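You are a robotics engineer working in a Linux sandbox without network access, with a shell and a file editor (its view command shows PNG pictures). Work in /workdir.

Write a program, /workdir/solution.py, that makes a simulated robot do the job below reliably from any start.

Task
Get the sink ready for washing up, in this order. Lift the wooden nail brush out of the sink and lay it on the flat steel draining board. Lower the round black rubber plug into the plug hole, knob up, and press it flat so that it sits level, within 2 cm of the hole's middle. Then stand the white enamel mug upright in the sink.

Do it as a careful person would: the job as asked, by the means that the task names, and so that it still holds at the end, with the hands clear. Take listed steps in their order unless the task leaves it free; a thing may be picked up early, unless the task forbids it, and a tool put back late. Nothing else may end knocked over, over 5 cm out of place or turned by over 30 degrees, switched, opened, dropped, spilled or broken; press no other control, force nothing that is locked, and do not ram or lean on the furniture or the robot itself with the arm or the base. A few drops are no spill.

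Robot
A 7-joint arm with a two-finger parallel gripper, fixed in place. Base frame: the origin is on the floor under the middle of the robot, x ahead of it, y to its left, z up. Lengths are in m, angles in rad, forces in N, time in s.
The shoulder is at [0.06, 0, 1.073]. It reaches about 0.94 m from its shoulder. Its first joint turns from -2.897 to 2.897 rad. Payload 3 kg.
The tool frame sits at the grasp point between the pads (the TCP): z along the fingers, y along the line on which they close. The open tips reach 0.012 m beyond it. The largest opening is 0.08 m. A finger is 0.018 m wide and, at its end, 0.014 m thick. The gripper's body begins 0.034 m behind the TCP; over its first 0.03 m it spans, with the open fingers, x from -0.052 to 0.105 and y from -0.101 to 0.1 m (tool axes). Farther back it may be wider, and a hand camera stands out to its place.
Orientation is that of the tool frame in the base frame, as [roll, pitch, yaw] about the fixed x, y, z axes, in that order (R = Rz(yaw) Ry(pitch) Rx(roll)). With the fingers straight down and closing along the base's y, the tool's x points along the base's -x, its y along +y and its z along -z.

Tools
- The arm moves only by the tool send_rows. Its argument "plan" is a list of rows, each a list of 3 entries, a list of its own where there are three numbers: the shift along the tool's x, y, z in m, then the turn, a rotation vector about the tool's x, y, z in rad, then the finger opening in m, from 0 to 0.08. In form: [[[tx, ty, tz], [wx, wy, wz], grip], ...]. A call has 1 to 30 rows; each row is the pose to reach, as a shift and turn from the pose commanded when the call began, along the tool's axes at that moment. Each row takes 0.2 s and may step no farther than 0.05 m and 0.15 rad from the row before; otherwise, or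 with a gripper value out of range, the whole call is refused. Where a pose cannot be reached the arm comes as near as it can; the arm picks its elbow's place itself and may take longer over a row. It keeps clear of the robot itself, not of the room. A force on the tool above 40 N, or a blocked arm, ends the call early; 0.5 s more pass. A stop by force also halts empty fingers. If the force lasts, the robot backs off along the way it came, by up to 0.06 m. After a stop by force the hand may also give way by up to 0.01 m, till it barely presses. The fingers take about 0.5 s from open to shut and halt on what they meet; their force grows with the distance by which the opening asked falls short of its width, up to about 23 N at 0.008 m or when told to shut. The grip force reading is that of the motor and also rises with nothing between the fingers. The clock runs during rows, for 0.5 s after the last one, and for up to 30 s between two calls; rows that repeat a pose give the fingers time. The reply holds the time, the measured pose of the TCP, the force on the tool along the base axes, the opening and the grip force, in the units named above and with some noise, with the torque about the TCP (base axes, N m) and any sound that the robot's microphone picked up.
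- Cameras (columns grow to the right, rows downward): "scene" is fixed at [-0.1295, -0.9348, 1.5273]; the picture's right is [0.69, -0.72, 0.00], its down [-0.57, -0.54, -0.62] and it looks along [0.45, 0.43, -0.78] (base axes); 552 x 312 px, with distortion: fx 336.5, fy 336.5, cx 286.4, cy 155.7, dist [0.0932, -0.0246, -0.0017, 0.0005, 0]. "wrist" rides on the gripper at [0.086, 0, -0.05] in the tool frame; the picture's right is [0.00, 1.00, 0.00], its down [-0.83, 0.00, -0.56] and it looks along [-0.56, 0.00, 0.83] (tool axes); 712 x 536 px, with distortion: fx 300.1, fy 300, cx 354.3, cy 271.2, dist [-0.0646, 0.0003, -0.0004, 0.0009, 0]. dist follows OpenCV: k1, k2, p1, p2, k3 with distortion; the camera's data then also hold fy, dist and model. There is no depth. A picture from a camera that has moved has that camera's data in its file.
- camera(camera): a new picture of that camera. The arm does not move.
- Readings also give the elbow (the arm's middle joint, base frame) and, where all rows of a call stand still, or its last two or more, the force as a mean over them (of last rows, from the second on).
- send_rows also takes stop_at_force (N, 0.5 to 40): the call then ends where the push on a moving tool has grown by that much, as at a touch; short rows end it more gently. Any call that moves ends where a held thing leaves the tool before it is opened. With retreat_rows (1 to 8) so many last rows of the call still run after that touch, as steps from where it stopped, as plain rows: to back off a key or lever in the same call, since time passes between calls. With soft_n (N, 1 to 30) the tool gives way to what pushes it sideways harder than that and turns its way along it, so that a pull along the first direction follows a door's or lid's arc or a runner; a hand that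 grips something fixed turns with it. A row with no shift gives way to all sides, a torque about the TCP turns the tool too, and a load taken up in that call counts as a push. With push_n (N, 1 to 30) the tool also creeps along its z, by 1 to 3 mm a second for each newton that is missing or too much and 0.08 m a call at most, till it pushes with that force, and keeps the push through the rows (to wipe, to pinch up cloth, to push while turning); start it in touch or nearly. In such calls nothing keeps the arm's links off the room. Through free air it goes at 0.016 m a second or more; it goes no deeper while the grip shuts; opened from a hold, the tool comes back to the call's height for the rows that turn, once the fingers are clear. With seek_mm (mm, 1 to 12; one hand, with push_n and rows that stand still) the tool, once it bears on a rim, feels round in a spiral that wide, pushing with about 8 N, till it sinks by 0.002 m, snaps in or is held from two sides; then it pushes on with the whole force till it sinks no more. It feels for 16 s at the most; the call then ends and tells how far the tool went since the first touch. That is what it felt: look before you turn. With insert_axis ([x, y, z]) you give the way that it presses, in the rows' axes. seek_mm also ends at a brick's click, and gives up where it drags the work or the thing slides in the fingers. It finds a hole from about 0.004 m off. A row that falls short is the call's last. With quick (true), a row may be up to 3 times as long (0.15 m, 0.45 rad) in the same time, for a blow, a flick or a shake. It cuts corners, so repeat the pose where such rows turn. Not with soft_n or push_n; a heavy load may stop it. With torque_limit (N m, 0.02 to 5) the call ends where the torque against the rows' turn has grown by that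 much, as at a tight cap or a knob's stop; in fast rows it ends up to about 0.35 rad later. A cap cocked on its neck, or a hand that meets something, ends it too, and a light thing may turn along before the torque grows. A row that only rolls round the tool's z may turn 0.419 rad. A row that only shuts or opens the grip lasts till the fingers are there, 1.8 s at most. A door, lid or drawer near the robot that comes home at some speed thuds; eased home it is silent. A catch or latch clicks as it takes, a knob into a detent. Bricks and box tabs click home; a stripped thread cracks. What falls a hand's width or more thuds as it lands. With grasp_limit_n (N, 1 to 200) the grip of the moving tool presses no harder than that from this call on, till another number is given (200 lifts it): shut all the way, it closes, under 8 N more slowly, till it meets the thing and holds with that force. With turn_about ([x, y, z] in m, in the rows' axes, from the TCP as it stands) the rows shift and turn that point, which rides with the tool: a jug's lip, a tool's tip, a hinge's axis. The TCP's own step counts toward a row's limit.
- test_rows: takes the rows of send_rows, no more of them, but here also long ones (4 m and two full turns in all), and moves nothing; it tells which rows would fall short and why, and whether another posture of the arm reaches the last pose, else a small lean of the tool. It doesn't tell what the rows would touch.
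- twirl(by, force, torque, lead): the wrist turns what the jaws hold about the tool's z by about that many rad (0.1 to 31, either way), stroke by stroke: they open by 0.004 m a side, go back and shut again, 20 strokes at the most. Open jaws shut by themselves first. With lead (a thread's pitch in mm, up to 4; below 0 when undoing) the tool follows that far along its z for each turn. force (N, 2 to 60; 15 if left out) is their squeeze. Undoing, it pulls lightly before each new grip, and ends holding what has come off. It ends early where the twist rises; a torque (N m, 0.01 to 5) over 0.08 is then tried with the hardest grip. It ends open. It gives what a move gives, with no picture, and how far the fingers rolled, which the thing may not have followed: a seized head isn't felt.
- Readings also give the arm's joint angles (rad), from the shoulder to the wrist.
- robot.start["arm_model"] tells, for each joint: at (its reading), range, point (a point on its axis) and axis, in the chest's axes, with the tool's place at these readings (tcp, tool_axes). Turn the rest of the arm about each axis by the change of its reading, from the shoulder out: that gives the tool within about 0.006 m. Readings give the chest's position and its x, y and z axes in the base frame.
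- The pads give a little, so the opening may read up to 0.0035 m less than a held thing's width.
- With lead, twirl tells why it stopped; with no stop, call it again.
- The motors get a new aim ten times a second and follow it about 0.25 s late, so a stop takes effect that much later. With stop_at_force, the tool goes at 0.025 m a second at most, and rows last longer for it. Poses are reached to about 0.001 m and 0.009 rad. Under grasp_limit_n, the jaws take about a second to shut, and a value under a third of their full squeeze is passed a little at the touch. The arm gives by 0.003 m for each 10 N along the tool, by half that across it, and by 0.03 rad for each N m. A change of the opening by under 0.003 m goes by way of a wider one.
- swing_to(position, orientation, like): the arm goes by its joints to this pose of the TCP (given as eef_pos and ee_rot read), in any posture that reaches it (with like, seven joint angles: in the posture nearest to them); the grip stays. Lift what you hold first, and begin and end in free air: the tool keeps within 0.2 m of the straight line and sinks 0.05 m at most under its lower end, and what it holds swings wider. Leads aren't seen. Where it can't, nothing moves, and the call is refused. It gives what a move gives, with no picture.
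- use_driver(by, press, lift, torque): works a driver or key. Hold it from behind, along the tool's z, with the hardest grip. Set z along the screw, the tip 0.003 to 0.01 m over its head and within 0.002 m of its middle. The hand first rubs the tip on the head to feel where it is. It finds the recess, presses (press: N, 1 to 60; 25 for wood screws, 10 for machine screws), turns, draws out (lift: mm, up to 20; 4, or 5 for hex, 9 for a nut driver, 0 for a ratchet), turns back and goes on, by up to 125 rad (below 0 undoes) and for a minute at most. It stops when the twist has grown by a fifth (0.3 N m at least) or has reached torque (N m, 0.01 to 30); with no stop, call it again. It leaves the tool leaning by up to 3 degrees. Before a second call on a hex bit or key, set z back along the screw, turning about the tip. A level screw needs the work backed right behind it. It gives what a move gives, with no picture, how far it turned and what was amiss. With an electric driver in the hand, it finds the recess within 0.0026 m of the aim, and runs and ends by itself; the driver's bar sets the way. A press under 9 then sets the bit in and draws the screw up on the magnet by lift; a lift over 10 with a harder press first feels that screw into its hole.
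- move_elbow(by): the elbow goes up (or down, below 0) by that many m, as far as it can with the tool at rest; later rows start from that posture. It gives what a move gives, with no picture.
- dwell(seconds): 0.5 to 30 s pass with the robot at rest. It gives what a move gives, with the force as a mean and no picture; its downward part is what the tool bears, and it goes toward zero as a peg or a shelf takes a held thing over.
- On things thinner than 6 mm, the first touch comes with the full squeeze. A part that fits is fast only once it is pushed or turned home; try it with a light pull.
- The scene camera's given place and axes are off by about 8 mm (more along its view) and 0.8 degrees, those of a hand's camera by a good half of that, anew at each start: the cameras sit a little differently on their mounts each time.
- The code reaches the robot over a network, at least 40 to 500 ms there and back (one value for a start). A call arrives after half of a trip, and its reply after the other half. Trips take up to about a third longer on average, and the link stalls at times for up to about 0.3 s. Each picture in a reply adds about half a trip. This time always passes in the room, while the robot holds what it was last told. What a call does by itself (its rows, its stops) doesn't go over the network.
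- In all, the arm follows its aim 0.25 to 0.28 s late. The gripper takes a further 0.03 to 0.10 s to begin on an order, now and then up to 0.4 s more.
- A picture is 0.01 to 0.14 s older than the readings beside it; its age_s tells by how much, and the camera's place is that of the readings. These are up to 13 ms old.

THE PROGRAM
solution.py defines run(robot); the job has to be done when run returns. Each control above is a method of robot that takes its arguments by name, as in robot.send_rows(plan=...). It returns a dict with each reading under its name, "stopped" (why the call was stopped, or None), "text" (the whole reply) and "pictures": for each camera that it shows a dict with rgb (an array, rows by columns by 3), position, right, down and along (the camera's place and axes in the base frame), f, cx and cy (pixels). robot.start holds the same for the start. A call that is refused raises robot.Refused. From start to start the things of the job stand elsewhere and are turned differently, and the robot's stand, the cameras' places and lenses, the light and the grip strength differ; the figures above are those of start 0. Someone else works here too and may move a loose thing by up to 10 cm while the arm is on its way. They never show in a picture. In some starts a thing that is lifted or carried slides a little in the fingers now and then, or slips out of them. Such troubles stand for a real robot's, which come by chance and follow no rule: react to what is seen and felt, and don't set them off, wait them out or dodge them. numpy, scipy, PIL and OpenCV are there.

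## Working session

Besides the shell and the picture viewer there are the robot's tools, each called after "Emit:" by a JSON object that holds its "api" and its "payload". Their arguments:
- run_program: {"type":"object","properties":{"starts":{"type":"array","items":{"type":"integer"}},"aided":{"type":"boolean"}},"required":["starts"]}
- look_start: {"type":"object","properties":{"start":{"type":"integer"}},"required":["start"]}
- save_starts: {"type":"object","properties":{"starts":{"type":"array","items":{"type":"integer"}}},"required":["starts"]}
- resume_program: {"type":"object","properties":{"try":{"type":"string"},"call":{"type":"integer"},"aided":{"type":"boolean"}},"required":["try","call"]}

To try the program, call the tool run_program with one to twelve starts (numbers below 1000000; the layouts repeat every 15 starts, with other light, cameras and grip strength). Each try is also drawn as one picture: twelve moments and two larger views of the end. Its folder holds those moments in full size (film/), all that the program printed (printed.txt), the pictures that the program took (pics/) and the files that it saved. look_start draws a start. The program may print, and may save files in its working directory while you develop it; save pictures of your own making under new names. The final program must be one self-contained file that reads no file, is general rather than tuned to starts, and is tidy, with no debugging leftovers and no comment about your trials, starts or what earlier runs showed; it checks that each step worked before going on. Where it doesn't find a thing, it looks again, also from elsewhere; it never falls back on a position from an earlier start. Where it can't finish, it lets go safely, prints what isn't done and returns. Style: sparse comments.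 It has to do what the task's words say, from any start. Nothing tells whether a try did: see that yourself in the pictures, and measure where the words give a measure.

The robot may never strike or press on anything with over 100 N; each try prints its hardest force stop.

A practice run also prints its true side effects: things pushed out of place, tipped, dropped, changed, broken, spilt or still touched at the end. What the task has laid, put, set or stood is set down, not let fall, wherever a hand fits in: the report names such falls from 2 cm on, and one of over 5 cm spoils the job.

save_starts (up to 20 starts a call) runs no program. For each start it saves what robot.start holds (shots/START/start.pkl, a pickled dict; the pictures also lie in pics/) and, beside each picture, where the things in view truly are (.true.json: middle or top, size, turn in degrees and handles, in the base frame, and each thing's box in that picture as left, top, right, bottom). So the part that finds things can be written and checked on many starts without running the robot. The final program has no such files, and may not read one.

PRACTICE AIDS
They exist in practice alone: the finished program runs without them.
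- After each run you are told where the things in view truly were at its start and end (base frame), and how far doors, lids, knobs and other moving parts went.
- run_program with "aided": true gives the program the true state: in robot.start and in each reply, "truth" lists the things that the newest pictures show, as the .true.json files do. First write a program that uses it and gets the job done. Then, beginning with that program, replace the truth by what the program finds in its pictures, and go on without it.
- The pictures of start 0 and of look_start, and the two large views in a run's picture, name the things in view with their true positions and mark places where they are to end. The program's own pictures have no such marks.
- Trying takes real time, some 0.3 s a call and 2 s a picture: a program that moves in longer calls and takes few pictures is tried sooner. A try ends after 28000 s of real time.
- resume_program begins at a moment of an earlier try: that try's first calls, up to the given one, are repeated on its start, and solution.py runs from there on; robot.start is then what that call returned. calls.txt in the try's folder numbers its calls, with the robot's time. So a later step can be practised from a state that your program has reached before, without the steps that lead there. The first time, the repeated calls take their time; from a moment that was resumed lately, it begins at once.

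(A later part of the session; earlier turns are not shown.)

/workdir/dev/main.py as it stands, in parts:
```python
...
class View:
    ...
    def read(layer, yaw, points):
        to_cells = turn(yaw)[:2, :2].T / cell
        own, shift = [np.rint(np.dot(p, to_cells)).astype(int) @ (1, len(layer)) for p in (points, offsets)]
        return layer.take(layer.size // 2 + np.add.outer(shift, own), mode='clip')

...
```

Emit:
{"api": "run_program", "payload": {"starts": [110,2104,2078,2061,2099,2044,2050,2051,2012,2030,2164,2041], "aided": true}}

```text
start 110: the program ran to its end; ended at 179 s after 82 calls; force stops 0; side effects: none; picture: runs/031_start110/film.png
truly, at the start (base frame, m): nail brush middle [0.732, 0.096, 0.657], turned -90.0 degrees; draining board top [0.675, -0.405, 0.794], turned -90.0 degrees; sink plug middle [0.595, -0.345, 0.808], turned -90.0 degrees; plug hole top [0.72, 0.096, 0.632], turned -90.0 degrees; enamel mug middle [0.709, -0.452, 0.834], turned -86.0 degrees; sink top [0.732, 0.096, 0.64], turned -90.0 degrees; tap spout middle [0.852, 0.0, 0.961], turned to 0.0 degrees (shut 0.0, open 40.0)
truly, at the end (base frame, m): nail brush middle [0.54, -0.492, 0.811], turned -90.0 degrees; draining board top [0.675, -0.405, 0.794], turned -90.0 degrees; sink plug middle [0.72, 0.097, 0.646], turned -89.0 degrees; plug hole top [0.72, 0.096, 0.632], turned -90.0 degrees; enamel mug middle [0.65, -0.059, 0.68], turned -48.0 degrees; sink top [0.732, 0.096, 0.64], turned -90.0 degrees; sink drawer middle [0.62, -0.421, 0.68], slid to 0.0 (shut 0.0, open 0.33); hand gel pump middle [0.964, -0.429, 1.019], slid to -0.0 (shut 0.0, open 0.012); dish soap cap middle [0.971, -0.363, 0.964], turned -102.0 degrees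; foam soap pump middle [0.975, -0.506, 0.947], slid to -0.0 (shut 0.0, open 0.014); hand gel bottle middle [0.969, -0.43, 0.896], turned -90.0 degrees; dish soap bottle middle [0.971, -0.363, 0.876], turned -102.0 degrees
truly, parts that move: tap spout turns from 0 (shut) to 40 (open) degrees: 0 at the start, 0 to 0 on the way, 0 at the end; tap lever turns from 0 (shut) to 80 (open) degrees: -0 at the start, -0 to -0 on the way, -0 at the end; sink drawer slides from 0 (shut) to 330 (open) mm: 0 at the start, 0 to 0 on the way, 0 at the end; hand gel pump slides from 0 (shut) to 12 (open) mm: -0 at the start, -0 to -0 on the way, -0 at the end; foam soap pump slides from 0 (shut) to 14 (open) mm: -0 at the start, -0 to -0 on the way, -0 at the end; centre sink door turns from 0 (shut) to 100 (open) degrees: 0 at the start, 0 to 0 on the way, 0 at the end; stickered sink door turns from 0 (shut) to 88 (open) degrees: 0 at the start, 0 to 0 on the way, 0 at the end
The sink is ready.

start 2104: the program ran to its end; ended at 182 s after 81 calls; force stops 0; side effects: none; picture: runs/031_start2104/film.png
truly, at the start (base frame, m): nail brush middle [0.237, 0.656, 0.657], turned -45.0 degrees; draining board top [0.551, 0.262, 0.794], turned -45.0 degrees; sink plug middle [0.452, 0.248, 0.808], turned -45.0 degrees; plug hole top [0.229, 0.648, 0.632], turned -45.0 degrees; enamel mug middle [0.729, 0.297, 0.834], turned -136.0 degrees; sink top [0.237, 0.656, 0.64], turned -45.0 degrees; tap spout middle [0.39, 0.674, 0.961], turned to 0.0 degrees (shut 0.0, open 40.0)
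truly, at the end (base frame, m): nail brush middle [0.531, 0.375, 0.811], turned -134.0 degrees; draining board top [0.551, 0.262, 0.794], turned -45.0 degrees; sink plug middle [0.228, 0.648, 0.646], turned -45.0 degrees; plug hole top [0.229, 0.648, 0.632], turned -45.0 degrees; enamel mug middle [0.32, 0.511, 0.68], turned -135.0 degrees; sink top [0.237, 0.656, 0.64], turned -45.0 degrees; sink drawer middle [0.524, 0.211, 0.68], slid to 0.0 (shut 0.0, open 0.33); hand gel pump middle [0.773, 0.449, 1.019], slid to -0.0 (shut 0.0, open 0.012); dish soap cap middle [0.731, 0.501, 0.964], turned -57.0 degrees; foam soap pump middle [0.835, 0.402, 0.947], slid to -0.0 (shut 0.0, open 0.014); hand gel bottle middle [0.777, 0.453, 0.896], turned -45.0 degrees; dish soap bottle middle [0.731, 0.501, 0.876], turned -57.0 degrees
truly, parts that move: tap spout turns from 0 (shut) to 40 (open) degrees: 0 at the start, 0 to 0 on the way, 0 at the end; tap lever turns from 0 (shut) to 80 (open) degrees: -0 at the start, -0 to -0 on the way, -0 at the end; sink drawer slides from 0 (shut) to 330 (open) mm: 0 at the start, 0 to 0 on the way, 0 at the end; hand gel pump slides from 0 (shut) to 12 (open) mm: -0 at the start, -0 to -0 on the way, -0 at the end; foam soap pump slides from 0 (shut) to 14 (open) mm: -0 at the start, -0 to -0 on the way, -0 at the end
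The sink is ready.

start 2078: the program ran to its end; ended at 177 s after 81 calls; force stops 0; side effects: none; picture: runs/031_start2078/film.png
truly, at the start (base frame, m): nail brush middle [0.682, 0.196, 0.657], turned -90.0 degrees; draining board top [0.625, -0.305, 0.794], turned -90.0 degrees; sink plug middle [0.545, -0.245, 0.808], turned -90.0 degrees; plug hole top [0.67, 0.196, 0.632], turned -90.0 degrees; enamel mug middle [0.495, -0.398, 0.834], turned 114.0 degrees; sink top [0.682, 0.196, 0.64], turned -90.0 degrees; tap spout middle [0.802, 0.1, 0.961], turned to 0.0 degrees (shut 0.0, open 40.0)
truly, at the end (base frame, m): nail brush middle [0.69, -0.21, 0.811], turned -180.0 degrees; draining board top [0.625, -0.305, 0.794], turned -90.0 degrees; sink plug middle [0.67, 0.196, 0.646], turned -88.0 degrees; plug hole top [0.67, 0.196, 0.632], turned -90.0 degrees; enamel mug middle [0.589, 0.068, 0.68], turned 112.0 degrees; sink top [0.682, 0.196, 0.64], turned -90.0 degrees; sink drawer middle [0.57, -0.321, 0.68], slid to 0.0 (shut 0.0, open 0.33); hand gel pump middle [0.914, -0.329, 1.019], slid to -0.0 (shut 0.0, open 0.012); dish soap cap middle [0.921, -0.263, 0.964], turned -102.0 degrees; foam soap pump middle [0.925, -0.407, 0.947], slid to -0.0 (shut 0.0, open 0.014); hand gel bottle middle [0.919, -0.33, 0.896], turned -90.0 degrees; dish soap bottle middle [0.921, -0.263, 0.876], turned -102.0 degrees
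truly, parts that move: tap spout turns from 0 (shut) to 40 (open) degrees: 0 at the start, 0 to 0 on the way, 0 at the end; tap lever turns from 0 (shut) to 80 (open) degrees: -0 at the start, -0 to -0 on the way, -0 at the end; sink drawer slides from 0 (shut) to 330 (open) mm: 0 at the start, 0 to 0 on the way, 0 at the end; hand gel pump slides from 0 (shut) to 12 (open) mm: -0 at the start, -0 to -0 on the way, -0 at the end; foam soap pump slides from 0 (shut) to 14 (open) mm: -0 at the start, -0 to -0 on the way, -0 at the end; centre sink door turns from 0 (shut) to 100 (open) degrees: 0 at the start, 0 to 0 on the way, 0 at the end; stickered sink door turns from 0 (shut) to 88 (open) degrees: 0 at the start, 0 to 0 on the way, 0 at the end
The sink is ready.

start 2061: the program ran to its end; ended at 209 s after 104 calls; force stops 0; side effects: none; picture: runs/031_start2061/film.png
truly, at the start (base frame, m): nail brush middle [0.379, 0.585, 0.657], turned -45.0 degrees; draining board top [0.693, 0.191, 0.794], turned -45.0 degrees; sink plug middle [0.594, 0.177, 0.808], turned -45.0 degrees; plug hole top [0.371, 0.577, 0.632], turned -45.0 degrees; enamel mug middle [0.693, 0.229, 0.834], turned 39.0 degrees; sink top [0.379, 0.585, 0.64], turned -45.0 degrees; tap spout middle [0.532, 0.603, 0.961], turned to 0.0 degrees (shut 0.0, open 40.0); tap lever middle [0.664, 0.578, 0.928], turned to -0.0 degrees (shut 0.0, open 80.0)
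truly, at the end (base frame, m): nail brush middle [0.685, 0.062, 0.811], turned -135.0 degrees; draining board top [0.693, 0.191, 0.794], turned -45.0 degrees; sink plug middle [0.37, 0.577, 0.646], turned -45.0 degrees; plug hole top [0.371, 0.577, 0.632], turned -45.0 degrees; enamel mug middle [0.483, 0.454, 0.68], turned 22.0 degrees; sink top [0.379, 0.585, 0.64], turned -45.0 degrees; hand gel pump middle [0.914, 0.378, 1.019], slid to -0.0 (shut 0.0, open 0.012); dish soap cap middle [0.873, 0.43, 0.964], turned -57.0 degrees; foam soap pump middle [0.977, 0.331, 0.947], slid to -0.0 (shut 0.0, open 0.014); hand gel bottle middle [0.918, 0.381, 0.896], turned -45.0 degrees; dish soap bottle middle [0.873, 0.43, 0.876], turned -57.0 degrees
truly, parts that move: tap spout turns from 0 (shut) to 40 (open) degrees: 0 at the start, 0 to 0 on the way, 0 at the end; tap lever turns from 0 (shut) to 80 (open) degrees: -0 at the start, -0 to -0 on the way, -0 at the end; hand gel pump slides from 0 (shut) to 12 (open) mm: -0 at the start, -0 to -0 on the way, -0 at the end; foam soap pump slides from 0 (shut) to 14 (open) mm: -0 at the start, -0 to -0 on the way, -0 at the end
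The sink is ready.

start 2099: the program ran to its end; ended at 190 s after 81 calls; force stops 0; side effects: none; picture: runs/031_start2099/film.png
truly, at the start (base frame, m): nail brush middle [0.682, 0.096, 0.657], turned -90.0 degrees; draining board top [0.625, -0.405, 0.794], turned -90.0 degrees; sink plug middle [0.511, -0.311, 0.808], turned 90.0 degrees; plug hole top [0.67, 0.096, 0.632], turned -90.0 degrees; enamel mug middle [0.628, -0.272, 0.834], turned 56.0 degrees; sink top [0.682, 0.096, 0.64], turned -90.0 degrees; tap spout middle [0.802, 0.0, 0.961], turned to 0.0 degrees (shut 0.0, open 40.0)
truly, at the end (base frame, m): nail brush middle [0.644, -0.45, 0.811], turned 180.0 degrees; draining board top [0.625, -0.405, 0.794], turned -90.0 degrees; sink plug middle [0.671, 0.096, 0.646], turned 90.0 degrees; plug hole top [0.67, 0.096, 0.632], turned -90.0 degrees; enamel mug middle [0.664, -0.072, 0.68], turned 40.0 degrees; sink top [0.682, 0.096, 0.64], turned -90.0 degrees; sink drawer middle [0.57, -0.421, 0.68], slid to 0.0 (shut 0.0, open 0.33); hand gel pump middle [0.914, -0.429, 1.019], slid to -0.0 (shut 0.0, open 0.012); dish soap cap middle [0.921, -0.363, 0.964], turned -102.0 degrees; foam soap pump middle [0.925, -0.506, 0.947], slid to -0.0 (shut 0.0, open 0.014); hand gel bottle middle [0.919, -0.43, 0.896], turned -90.0 degrees; dish soap bottle middle [0.921, -0.363, 0.876], turned -102.0 degrees
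truly, parts that move: tap spout turns from 0 (shut) to 40 (open) degrees: 0 at the start, 0 to 0 on the way, 0 at the end; tap lever turns from 0 (shut) to 80 (open) degrees: -0 at the start, -0 to -0 on the way, -0 at the end; sink drawer slides from 0 (shut) to 330 (open) mm: 0 at the start, 0 to 0 on the way, 0 at the end; hand gel pump slides from 0 (shut) to 12 (open) mm: -0 at the start, -0 to -0 on the way, -0 at the end; foam soap pump slides from 0 (shut) to 14 (open) mm: -0 at the start, -0 to -0 on the way, -0 at the end; centre sink door turns from 0 (shut) to 100 (open) degrees: 0 at the start, 0 to 0 on the way, 0 at the end; stickered sink door turns from 0 (shut) to 88 (open) degrees: 0 at the start, 0 to 0 on the way, 0 at the end
The sink is ready.

start 2044: the program ran to its end; ended at 174 s after 79 calls; force stops 0; side effects: none; picture: runs/031_start2044/film.png
truly, at the start (base frame, m): nail brush middle [0.237, 0.656, 0.657], turned -45.0 degrees; draining board top [0.551, 0.262, 0.794], turned -45.0 degrees; sink plug middle [0.452, 0.248, 0.808], turned -45.0 degrees; plug hole top [0.229, 0.648, 0.632], turned -45.0 degrees; enamel mug middle [0.729, 0.297, 0.834], turned -136.0 degrees; sink top [0.237, 0.656, 0.64], turned -45.0 degrees
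truly, at the end (base frame, m): nail brush middle [0.532, 0.377, 0.811], turned 46.0 degrees; draining board top [0.551, 0.262, 0.794], turned -45.0 degrees; sink plug middle [0.228, 0.648, 0.646], turned -45.0 degrees; plug hole top [0.229, 0.648, 0.632], turned -45.0 degrees; enamel mug middle [0.316, 0.514, 0.68], turned -153.0 degrees; sink top [0.237, 0.656, 0.64], turned -45.0 degrees; sink drawer middle [0.524, 0.211, 0.68], slid to 0.0 (shut 0.0, open 0.33); hand gel pump middle [0.773, 0.449, 1.019], slid to -0.0 (shut 0.0, open 0.012); dish soap cap middle [0.731, 0.501, 0.964], turned -57.0 degrees; foam soap pump middle [0.835, 0.402, 0.947], slid to -0.0 (shut 0.0, open 0.014); hand gel bottle middle [0.777, 0.453, 0.896], turned -45.0 degrees; dish soap bottle middle [0.731, 0.501, 0.876], turned -57.0 degrees
truly, parts that move: tap spout turns from 0 (shut) to 40 (open) degrees: 0 at the start, 0 to 0 on the way, 0 at the end; tap lever turns from 0 (shut) to 80 (open) degrees: -0 at the start, -0 to -0 on the way, -0 at the end; sink drawer slides from 0 (shut) to 330 (open) mm: 0 at the start, 0 to 0 on the way, 0 at the end; hand gel pump slides from 0 (shut) to 12 (open) mm: -0 at the start, -0 to -0 on the way, -0 at the end; foam soap pump slides from 0 (shut) to 14 (open) mm: -0 at the start, -0 to -0 on the way, -0 at the end
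The sink is ready.

start 2050: the program ran to its end; ended at 194 s after 81 calls; force stops 0; side effects: none; picture: runs/031_start2050/film.png
truly, at the start (base frame, m): nail brush middle [0.732, 0.146, 0.657], turned -90.0 degrees; draining board top [0.675, -0.355, 0.794], turned -90.0 degrees; sink plug middle [0.643, -0.263, 0.808], turned -90.0 degrees; plug hole top [0.72, 0.146, 0.632], turned -90.0 degrees; enamel mug middle [0.613, -0.466, 0.834], turned 103.0 degrees; sink top [0.732, 0.146, 0.64], turned -90.0 degrees; sink drawer middle [0.62, -0.371, 0.68], slid to 0.0 (shut 0.0, open 0.33)
truly, at the end (base frame, m): nail brush middle [0.744, -0.34, 0.811], turned -135.0 degrees; draining board top [0.675, -0.355, 0.794], turned -90.0 degrees; sink plug middle [0.72, 0.145, 0.646], turned -121.0 degrees; plug hole top [0.72, 0.146, 0.632], turned -90.0 degrees; enamel mug middle [0.688, -0.009, 0.68], turned 164.0 degrees; sink top [0.732, 0.146, 0.64], turned -90.0 degrees; hand gel pump middle [0.964, -0.379, 1.019], slid to -0.0 (shut 0.0, open 0.012); dish soap cap middle [0.971, -0.313, 0.964], turned -102.0 degrees; foam soap pump middle [0.975, -0.457, 0.947], slid to -0.0 (shut 0.0, open 0.014); hand gel bottle middle [0.969, -0.38, 0.896], turned -90.0 degrees; dish soap bottle middle [0.971, -0.313, 0.876], turned -102.0 degrees
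truly, parts that move: sink drawer slides from 0 (shut) to 330 (open) mm: 0 at the start, 0 to 0 on the way, 0 at the end; tap spout turns from 0 (shut) to 40 (open) degrees: 0 at the start, 0 to 0 on the way, 0 at the end; tap lever turns from 0 (shut) to 80 (open) degrees: -0 at the start, -0 to -0 on the way, -0 at the end; hand gel pump slides from 0 (shut) to 12 (open) mm: -0 at the start, -0 to -0 on the way, -0 at the end; foam soap pump slides from 0 (shut) to 14 (open) mm: -0 at the start, -0 to -0 on the way, -0 at the end
The sink is ready.

start 2051: the program ran to its end; ended at 183 s after 85 calls; force stops 0; side effects: none; picture: runs/031_start2051/film.png
truly, at the start (base frame, m): nail brush middle [0.55, -0.344, 0.657], turned -135.0 degrees; draining board top [0.156, -0.658, 0.794], turned -135.0 degrees; sink plug middle [0.112, -0.673, 0.808], turned 134.0 degrees; plug hole top [0.542, -0.335, 0.632], turned -135.0 degrees; enamel mug middle [0.255, -0.611, 0.834], turned 26.0 degrees; sink top [0.55, -0.344, 0.64], turned -135.0 degrees; tap spout middle [0.567, -0.497, 0.961], turned to 0.0 degrees (shut 0.0, open 40.0); tap lever middle [0.543, -0.628, 0.928], turned to -0.0 degrees (shut 0.0, open 80.0); dish soap cap middle [0.395, -0.837, 0.964], turned -147.0 degrees; hand gel pump middle [0.343, -0.879, 1.019], slid to -0.0 (shut 0.0, open 0.012)
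truly, at the end (base frame, m): nail brush middle [0.11, -0.51, 0.811], turned -135.0 degrees; draining board top [0.156, -0.658, 0.794], turned -135.0 degrees; sink plug middle [0.542, -0.335, 0.646], turned 120.0 degrees; plug hole top [0.542, -0.335, 0.632], turned -135.0 degrees; enamel mug middle [0.398, -0.379, 0.68], turned 86.0 degrees; sink top [0.55, -0.344, 0.64], turned -135.0 degrees; sink drawer middle [0.105, -0.63, 0.68], slid to 0.0 (shut 0.0, open 0.33); hand gel pump middle [0.343, -0.879, 1.019], slid to -0.0 (shut 0.0, open 0.012); dish soap cap middle [0.395, -0.837, 0.964], turned -147.0 degrees; foam soap pump middle [0.296, -0.941, 0.947], slid to -0.0 (shut 0.0, open 0.014); hand gel bottle middle [0.346, -0.883, 0.896], turned -135.0 degrees; dish soap bottle middle [0.395, -0.837, 0.876], turned -147.0 degrees
truly, parts that move: tap spout turns from 0 (shut) to 40 (open) degrees: 0 at the start, 0 to 0 on the way, 0 at the end; tap lever turns from 0 (shut) to 80 (open) degrees: -0 at the start, -0 to -0 on the way, -0 at the end; hand gel pump slides from 0 (shut) to 12 (open) mm: -0 at the start, -0 to -0 on the way, -0 at the end; sink drawer slides from 0 (shut) to 330 (open) mm: 0 at the start, 0 to 0 on the way, 0 at the end; foam soap pump slides from 0 (shut) to 14 (open) mm: -0 at the start, -0 to -0 on the way, -0 at the end
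The sink is ready.

start 2012: the program ran to its end; ended at 215 s after 110 calls; force stops 0; side effects: none; picture: runs/031_start2012/film.png
truly, at the start (base frame, m): nail brush middle [0.379, 0.515, 0.657], turned -45.0 degrees; draining board top [0.693, 0.12, 0.794], turned -45.0 degrees; sink plug middle [0.665, 0.106, 0.808], turned 136.0 degrees; plug hole top [0.37, 0.506, 0.632], turned -45.0 degrees; enamel mug middle [0.821, 0.083, 0.834], turned 63.0 degrees; sink top [0.379, 0.515, 0.64], turned -45.0 degrees; tap spout middle [0.532, 0.532, 0.961], turned to 0.0 degrees (shut 0.0, open 40.0); tap lever middle [0.663, 0.508, 0.928], turned to -0.0 degrees (shut 0.0, open 80.0)
truly, at the end (base frame, m): nail brush middle [0.656, 0.245, 0.811], turned -135.0 degrees; draining board top [0.693, 0.12, 0.794], turned -45.0 degrees; sink plug middle [0.371, 0.506, 0.646], turned 108.0 degrees; plug hole top [0.37, 0.506, 0.632], turned -45.0 degrees; enamel mug middle [0.475, 0.393, 0.68], turned 59.0 degrees; sink top [0.379, 0.515, 0.64], turned -45.0 degrees; sink drawer middle [0.665, 0.07, 0.68], slid to 0.0 (shut 0.0, open 0.33); hand gel pump middle [0.914, 0.308, 1.019], slid to -0.0 (shut 0.0, open 0.012); dish soap cap middle [0.872, 0.36, 0.964], turned -57.0 degrees; foam soap pump middle [0.977, 0.261, 0.947], slid to -0.0 (shut 0.0, open 0.014); hand gel bottle middle [0.918, 0.311, 0.896], turned -45.0 degrees; dish soap bottle middle [0.872, 0.36, 0.876], turned -57.0 degrees
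truly, parts that move: tap spout turns from 0 (shut) to 40 (open) degrees: 0 at the start, 0 to 0 on the way, 0 at the end; tap lever turns from 0 (shut) to 80 (open) degrees: -0 at the start, -0 to -0 on the way, -0 at the end; sink drawer slides from 0 (shut) to 330 (open) mm: 0 at the start, 0 to 0 on the way, 0 at the end; hand gel pump slides from 0 (shut) to 12 (open) mm: -0 at the start, -0 to -0 on the way, -0 at the end; foam soap pump slides from 0 (shut) to 14 (open) mm: -0 at the start, -0 to -0 on the way, -0 at the end; stickered sink door turns from 0 (shut) to 88 (open) degrees: 0 at the start, 0 to 0 on the way, 0 at the end; centre sink door turns from 0 (shut) to 100 (open) degrees: 0 at the start, 0 to 0 on the way, 0 at the end
The sink is ready.

start 2030: the program ran to its end; ended at 184 s after 90 calls; force stops 0; side effects: none; picture: runs/031_start2030/film.png
truly, at the start (base frame, m): nail brush middle [0.732, 0.096, 0.657], turned -90.0 degrees; draining board top [0.675, -0.405, 0.794], turned -90.0 degrees; sink plug middle [0.595, -0.345, 0.808], turned -90.0 degrees; plug hole top [0.72, 0.096, 0.632], turned -90.0 degrees; enamel mug middle [0.709, -0.452, 0.834], turned -86.0 degrees; sink top [0.732, 0.096, 0.64], turned -90.0 degrees
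truly, at the end (base frame, m): nail brush middle [0.781, -0.292, 0.811], turned 180.0 degrees; draining board top [0.675, -0.405, 0.794], turned -90.0 degrees; sink plug middle [0.721, 0.096, 0.646], turned -89.0 degrees; plug hole top [0.72, 0.096, 0.632], turned -90.0 degrees; enamel mug middle [0.652, -0.055, 0.68], turned -43.0 degrees; sink top [0.732, 0.096, 0.64], turned -90.0 degrees; sink drawer middle [0.62, -0.421, 0.68], slid to 0.0 (shut 0.0, open 0.33); hand gel pump middle [0.964, -0.429, 1.019], slid to -0.0 (shut 0.0, open 0.012); dish soap cap middle [0.971, -0.363, 0.964], turned -102.0 degrees; foam soap pump middle [0.975, -0.506, 0.947], slid to -0.0 (shut 0.0, open 0.014); hand gel bottle middle [0.969, -0.43, 0.896], turned -90.0 degrees; dish soap bottle middle [0.971, -0.363, 0.876], turned -102.0 degrees
truly, parts that move: tap spout turns from 0 (shut) to 40 (open) degrees: 0 at the start, 0 to 0 on the way, 0 at the end; tap lever turns from 0 (shut) to 80 (open) degrees: -0 at the start, -0 to -0 on the way, -0 at the end; sink drawer slides from 0 (shut) to 330 (open) mm: 0 at the start, 0 to 0 on the way, 0 at the end; hand gel pump slides from 0 (shut) to 12 (open) mm: -0 at the start, -0 to -0 on the way, -0 at the end; foam soap pump slides from 0 (shut) to 14 (open) mm: -0 at the start, -0 to -0 on the way, -0 at the end; stickered sink door turns from 0 (shut) to 88 (open) degrees: 0 at the start, 0 to 0 on the way, 0 at the end; centre sink door turns from 0 (shut) to 100 (open) degrees: 0 at the start, 0 to 0 on the way, 0 at the end
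The sink is ready.

start 2164: the program ran to its end; ended at 204 s after 88 calls; force stops 0; side effects: none; picture: runs/031_start2164/film.png
truly, at the start (base frame, m): nail brush middle [0.237, 0.656, 0.657], turned -45.0 degrees; draining board top [0.551, 0.262, 0.794], turned -45.0 degrees; sink plug middle [0.452, 0.248, 0.808], turned -45.0 degrees; plug hole top [0.229, 0.648, 0.632], turned -45.0 degrees; enamel mug middle [0.729, 0.297, 0.834], turned -136.0 degrees; sink top [0.237, 0.656, 0.64], turned -45.0 degrees
truly, at the end (base frame, m): nail brush middle [0.529, 0.375, 0.811], turned -135.0 degrees; draining board top [0.551, 0.262, 0.794], turned -45.0 degrees; sink plug middle [0.229, 0.648, 0.646], turned -46.0 degrees; plug hole top [0.229, 0.648, 0.632], turned -45.0 degrees; enamel mug middle [0.319, 0.511, 0.68], turned -137.0 degrees; sink top [0.237, 0.656, 0.64], turned -45.0 degrees; sink drawer middle [0.524, 0.211, 0.68], slid to 0.0 (shut 0.0, open 0.33); hand gel pump middle [0.773, 0.449, 1.019], slid to -0.0 (shut 0.0, open 0.012); dish soap cap middle [0.731, 0.501, 0.964], turned -57.0 degrees; foam soap pump middle [0.835, 0.402, 0.947], slid to -0.0 (shut 0.0, open 0.014); hand gel bottle middle [0.777, 0.453, 0.896], turned -45.0 degrees; dish soap bottle middle [0.731, 0.501, 0.876], turned -57.0 degrees
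truly, parts that move: tap spout turns from 0 (shut) to 40 (open) degrees: 0 at the start, 0 to 0 on the way, 0 at the end; tap lever turns from 0 (shut) to 80 (open) degrees: -0 at the start, -0 to -0 on the way, -0 at the end; sink drawer slides from 0 (shut) to 330 (open) mm: 0 at the start, 0 to 0 on the way, 0 at the end; hand gel pump slides from 0 (shut) to 12 (open) mm: -0 at the start, -0 to -0 on the way, -0 at the end; foam soap pump slides from 0 (shut) to 14 (open) mm: -0 at the start, -0 to -0 on the way, -0 at the end
The sink is ready.

start 2041: the program ran to its end; ended at 172 s after 80 calls; force stops 0; side effects: none; picture: runs/031_start2041/film.png
truly, at the start (base frame, m): nail brush middle [0.55, -0.344, 0.657], turned -135.0 degrees; draining board top [0.156, -0.658, 0.794], turned -135.0 degrees; sink plug middle [0.142, -0.559, 0.808], turned -135.0 degrees; plug hole top [0.542, -0.335, 0.632], turned -135.0 degrees; enamel mug middle [0.258, -0.671, 0.834], turned 62.0 degrees; sink top [0.55, -0.344, 0.64], turned -135.0 degrees; sink drawer middle [0.105, -0.63, 0.68], slid to 0.0 (shut 0.0, open 0.33); tap spout middle [0.567, -0.497, 0.961], turned to 0.0 degrees (shut 0.0, open 40.0)
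truly, at the end (base frame, m): nail brush middle [0.083, -0.677, 0.811], turned 135.0 degrees; draining board top [0.156, -0.658, 0.794], turned -135.0 degrees; sink plug middle [0.542, -0.335, 0.646], turned -135.0 degrees; plug hole top [0.542, -0.335, 0.632], turned -135.0 degrees; enamel mug middle [0.415, -0.392, 0.68], turned 89.0 degrees; sink top [0.55, -0.344, 0.64], turned -135.0 degrees; sink drawer middle [0.105, -0.63, 0.68], slid to 0.0 (shut 0.0, open 0.33); hand gel pump middle [0.343, -0.879, 1.019], slid to -0.0 (shut 0.0, open 0.012); dish soap cap middle [0.395, -0.837, 0.964], turned -147.0 degrees; foam soap pump middle [0.296, -0.941, 0.947], slid to -0.0 (shut 0.0, open 0.014); hand gel bottle middle [0.346, -0.883, 0.896], turned -135.0 degrees; dish soap bottle middle [0.395, -0.837, 0.876], turned -147.0 degrees
truly, parts that move: sink drawer slides from 0 (shut) to 330 (open) mm: 0 at the start, 0 to 0 on the way, 0 at the end; tap spout turns from 0 (shut) to 40 (open) degrees: 0 at the start, 0 to 0 on the way, 0 at the end; tap lever turns from 0 (shut) to 80 (open) degrees: -0 at the start, -0 to -0 on the way, -0 at the end; hand gel pump slides from 0 (shut) to 12 (open) mm: -0 at the start, -0 to -0 on the way, -0 at the end; foam soap pump slides from 0 (shut) to 14 (open) mm: -0 at the start, -0 to -0 on the way, -0 at the end
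The sink is ready.
```

```bash
cd /workdir && cp dev/main.py solution.py && wc -l solution.py && python -c "import ast;ast.parse(open('solution.py').read());print('ok')" && grep -n "open(\|imwrite\|pickle\|truth\|np.save\|debug" solution.py; grep -n "#" solution.py | head -80
```

```text
1180 solution.py
ok
31:# Upright solids: u, v, yaw, half length, half width, corner radius, foot, top.
33:    (0.095, 0.124, 1.067, 0.095, 0.012, 0.012, 0.924, 0.978),   # spout
34:    (0.133, 0.290, 0.0, 0.058, 0.046, 0.0, 0.79, 0.965),        # tap block
35:    (0.175, 0.215, 0.0, 0.075, 0.040, 0.02, 0.88, 0.99),        # tap and lever
36:    (0.313, 0.218, 0.0, 0.112, 0.064, 0.01, 0.79, 0.86),        # sponge tray
37:    (0.545, 0.240, 0.0, 0.125, 0.040, 0.04, 0.79, 1.04),        # bottles
38:    (-0.21, 0.360, 0.0, 0.200, 0.200, 0.0, 0.985, 2.0),         # window
39:    (0.000, 0.360, 1.067, 0.190, 0.035, 0.0, 0.985, 2.0),       # its open sash
40:    (0.150, 0.500, 0.0, 0.900, 0.205, 0.0, 0.0, 2.0),           # wall
41:    (-0.60, 0.050, 0.0, 0.235, 0.300, 0.0, 0.0, 1.0),           # dish rack
44:# Hue, its spread and least saturation.
66:# ---------------------------------------------------------------- geometry
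163:# ---------------------------------------------------------------- pictures
273:# ---------------------------------------------------------------- finding the sink
377:# ---------------------------------------------------------------- finding the things
432:    # Its wooden block with the bristles down, up or sideways: foot, top, half width, and the height to grip at.
605:# ---------------------------------------------------------------- moving
802:# ---------------------------------------------------------------- the job
```

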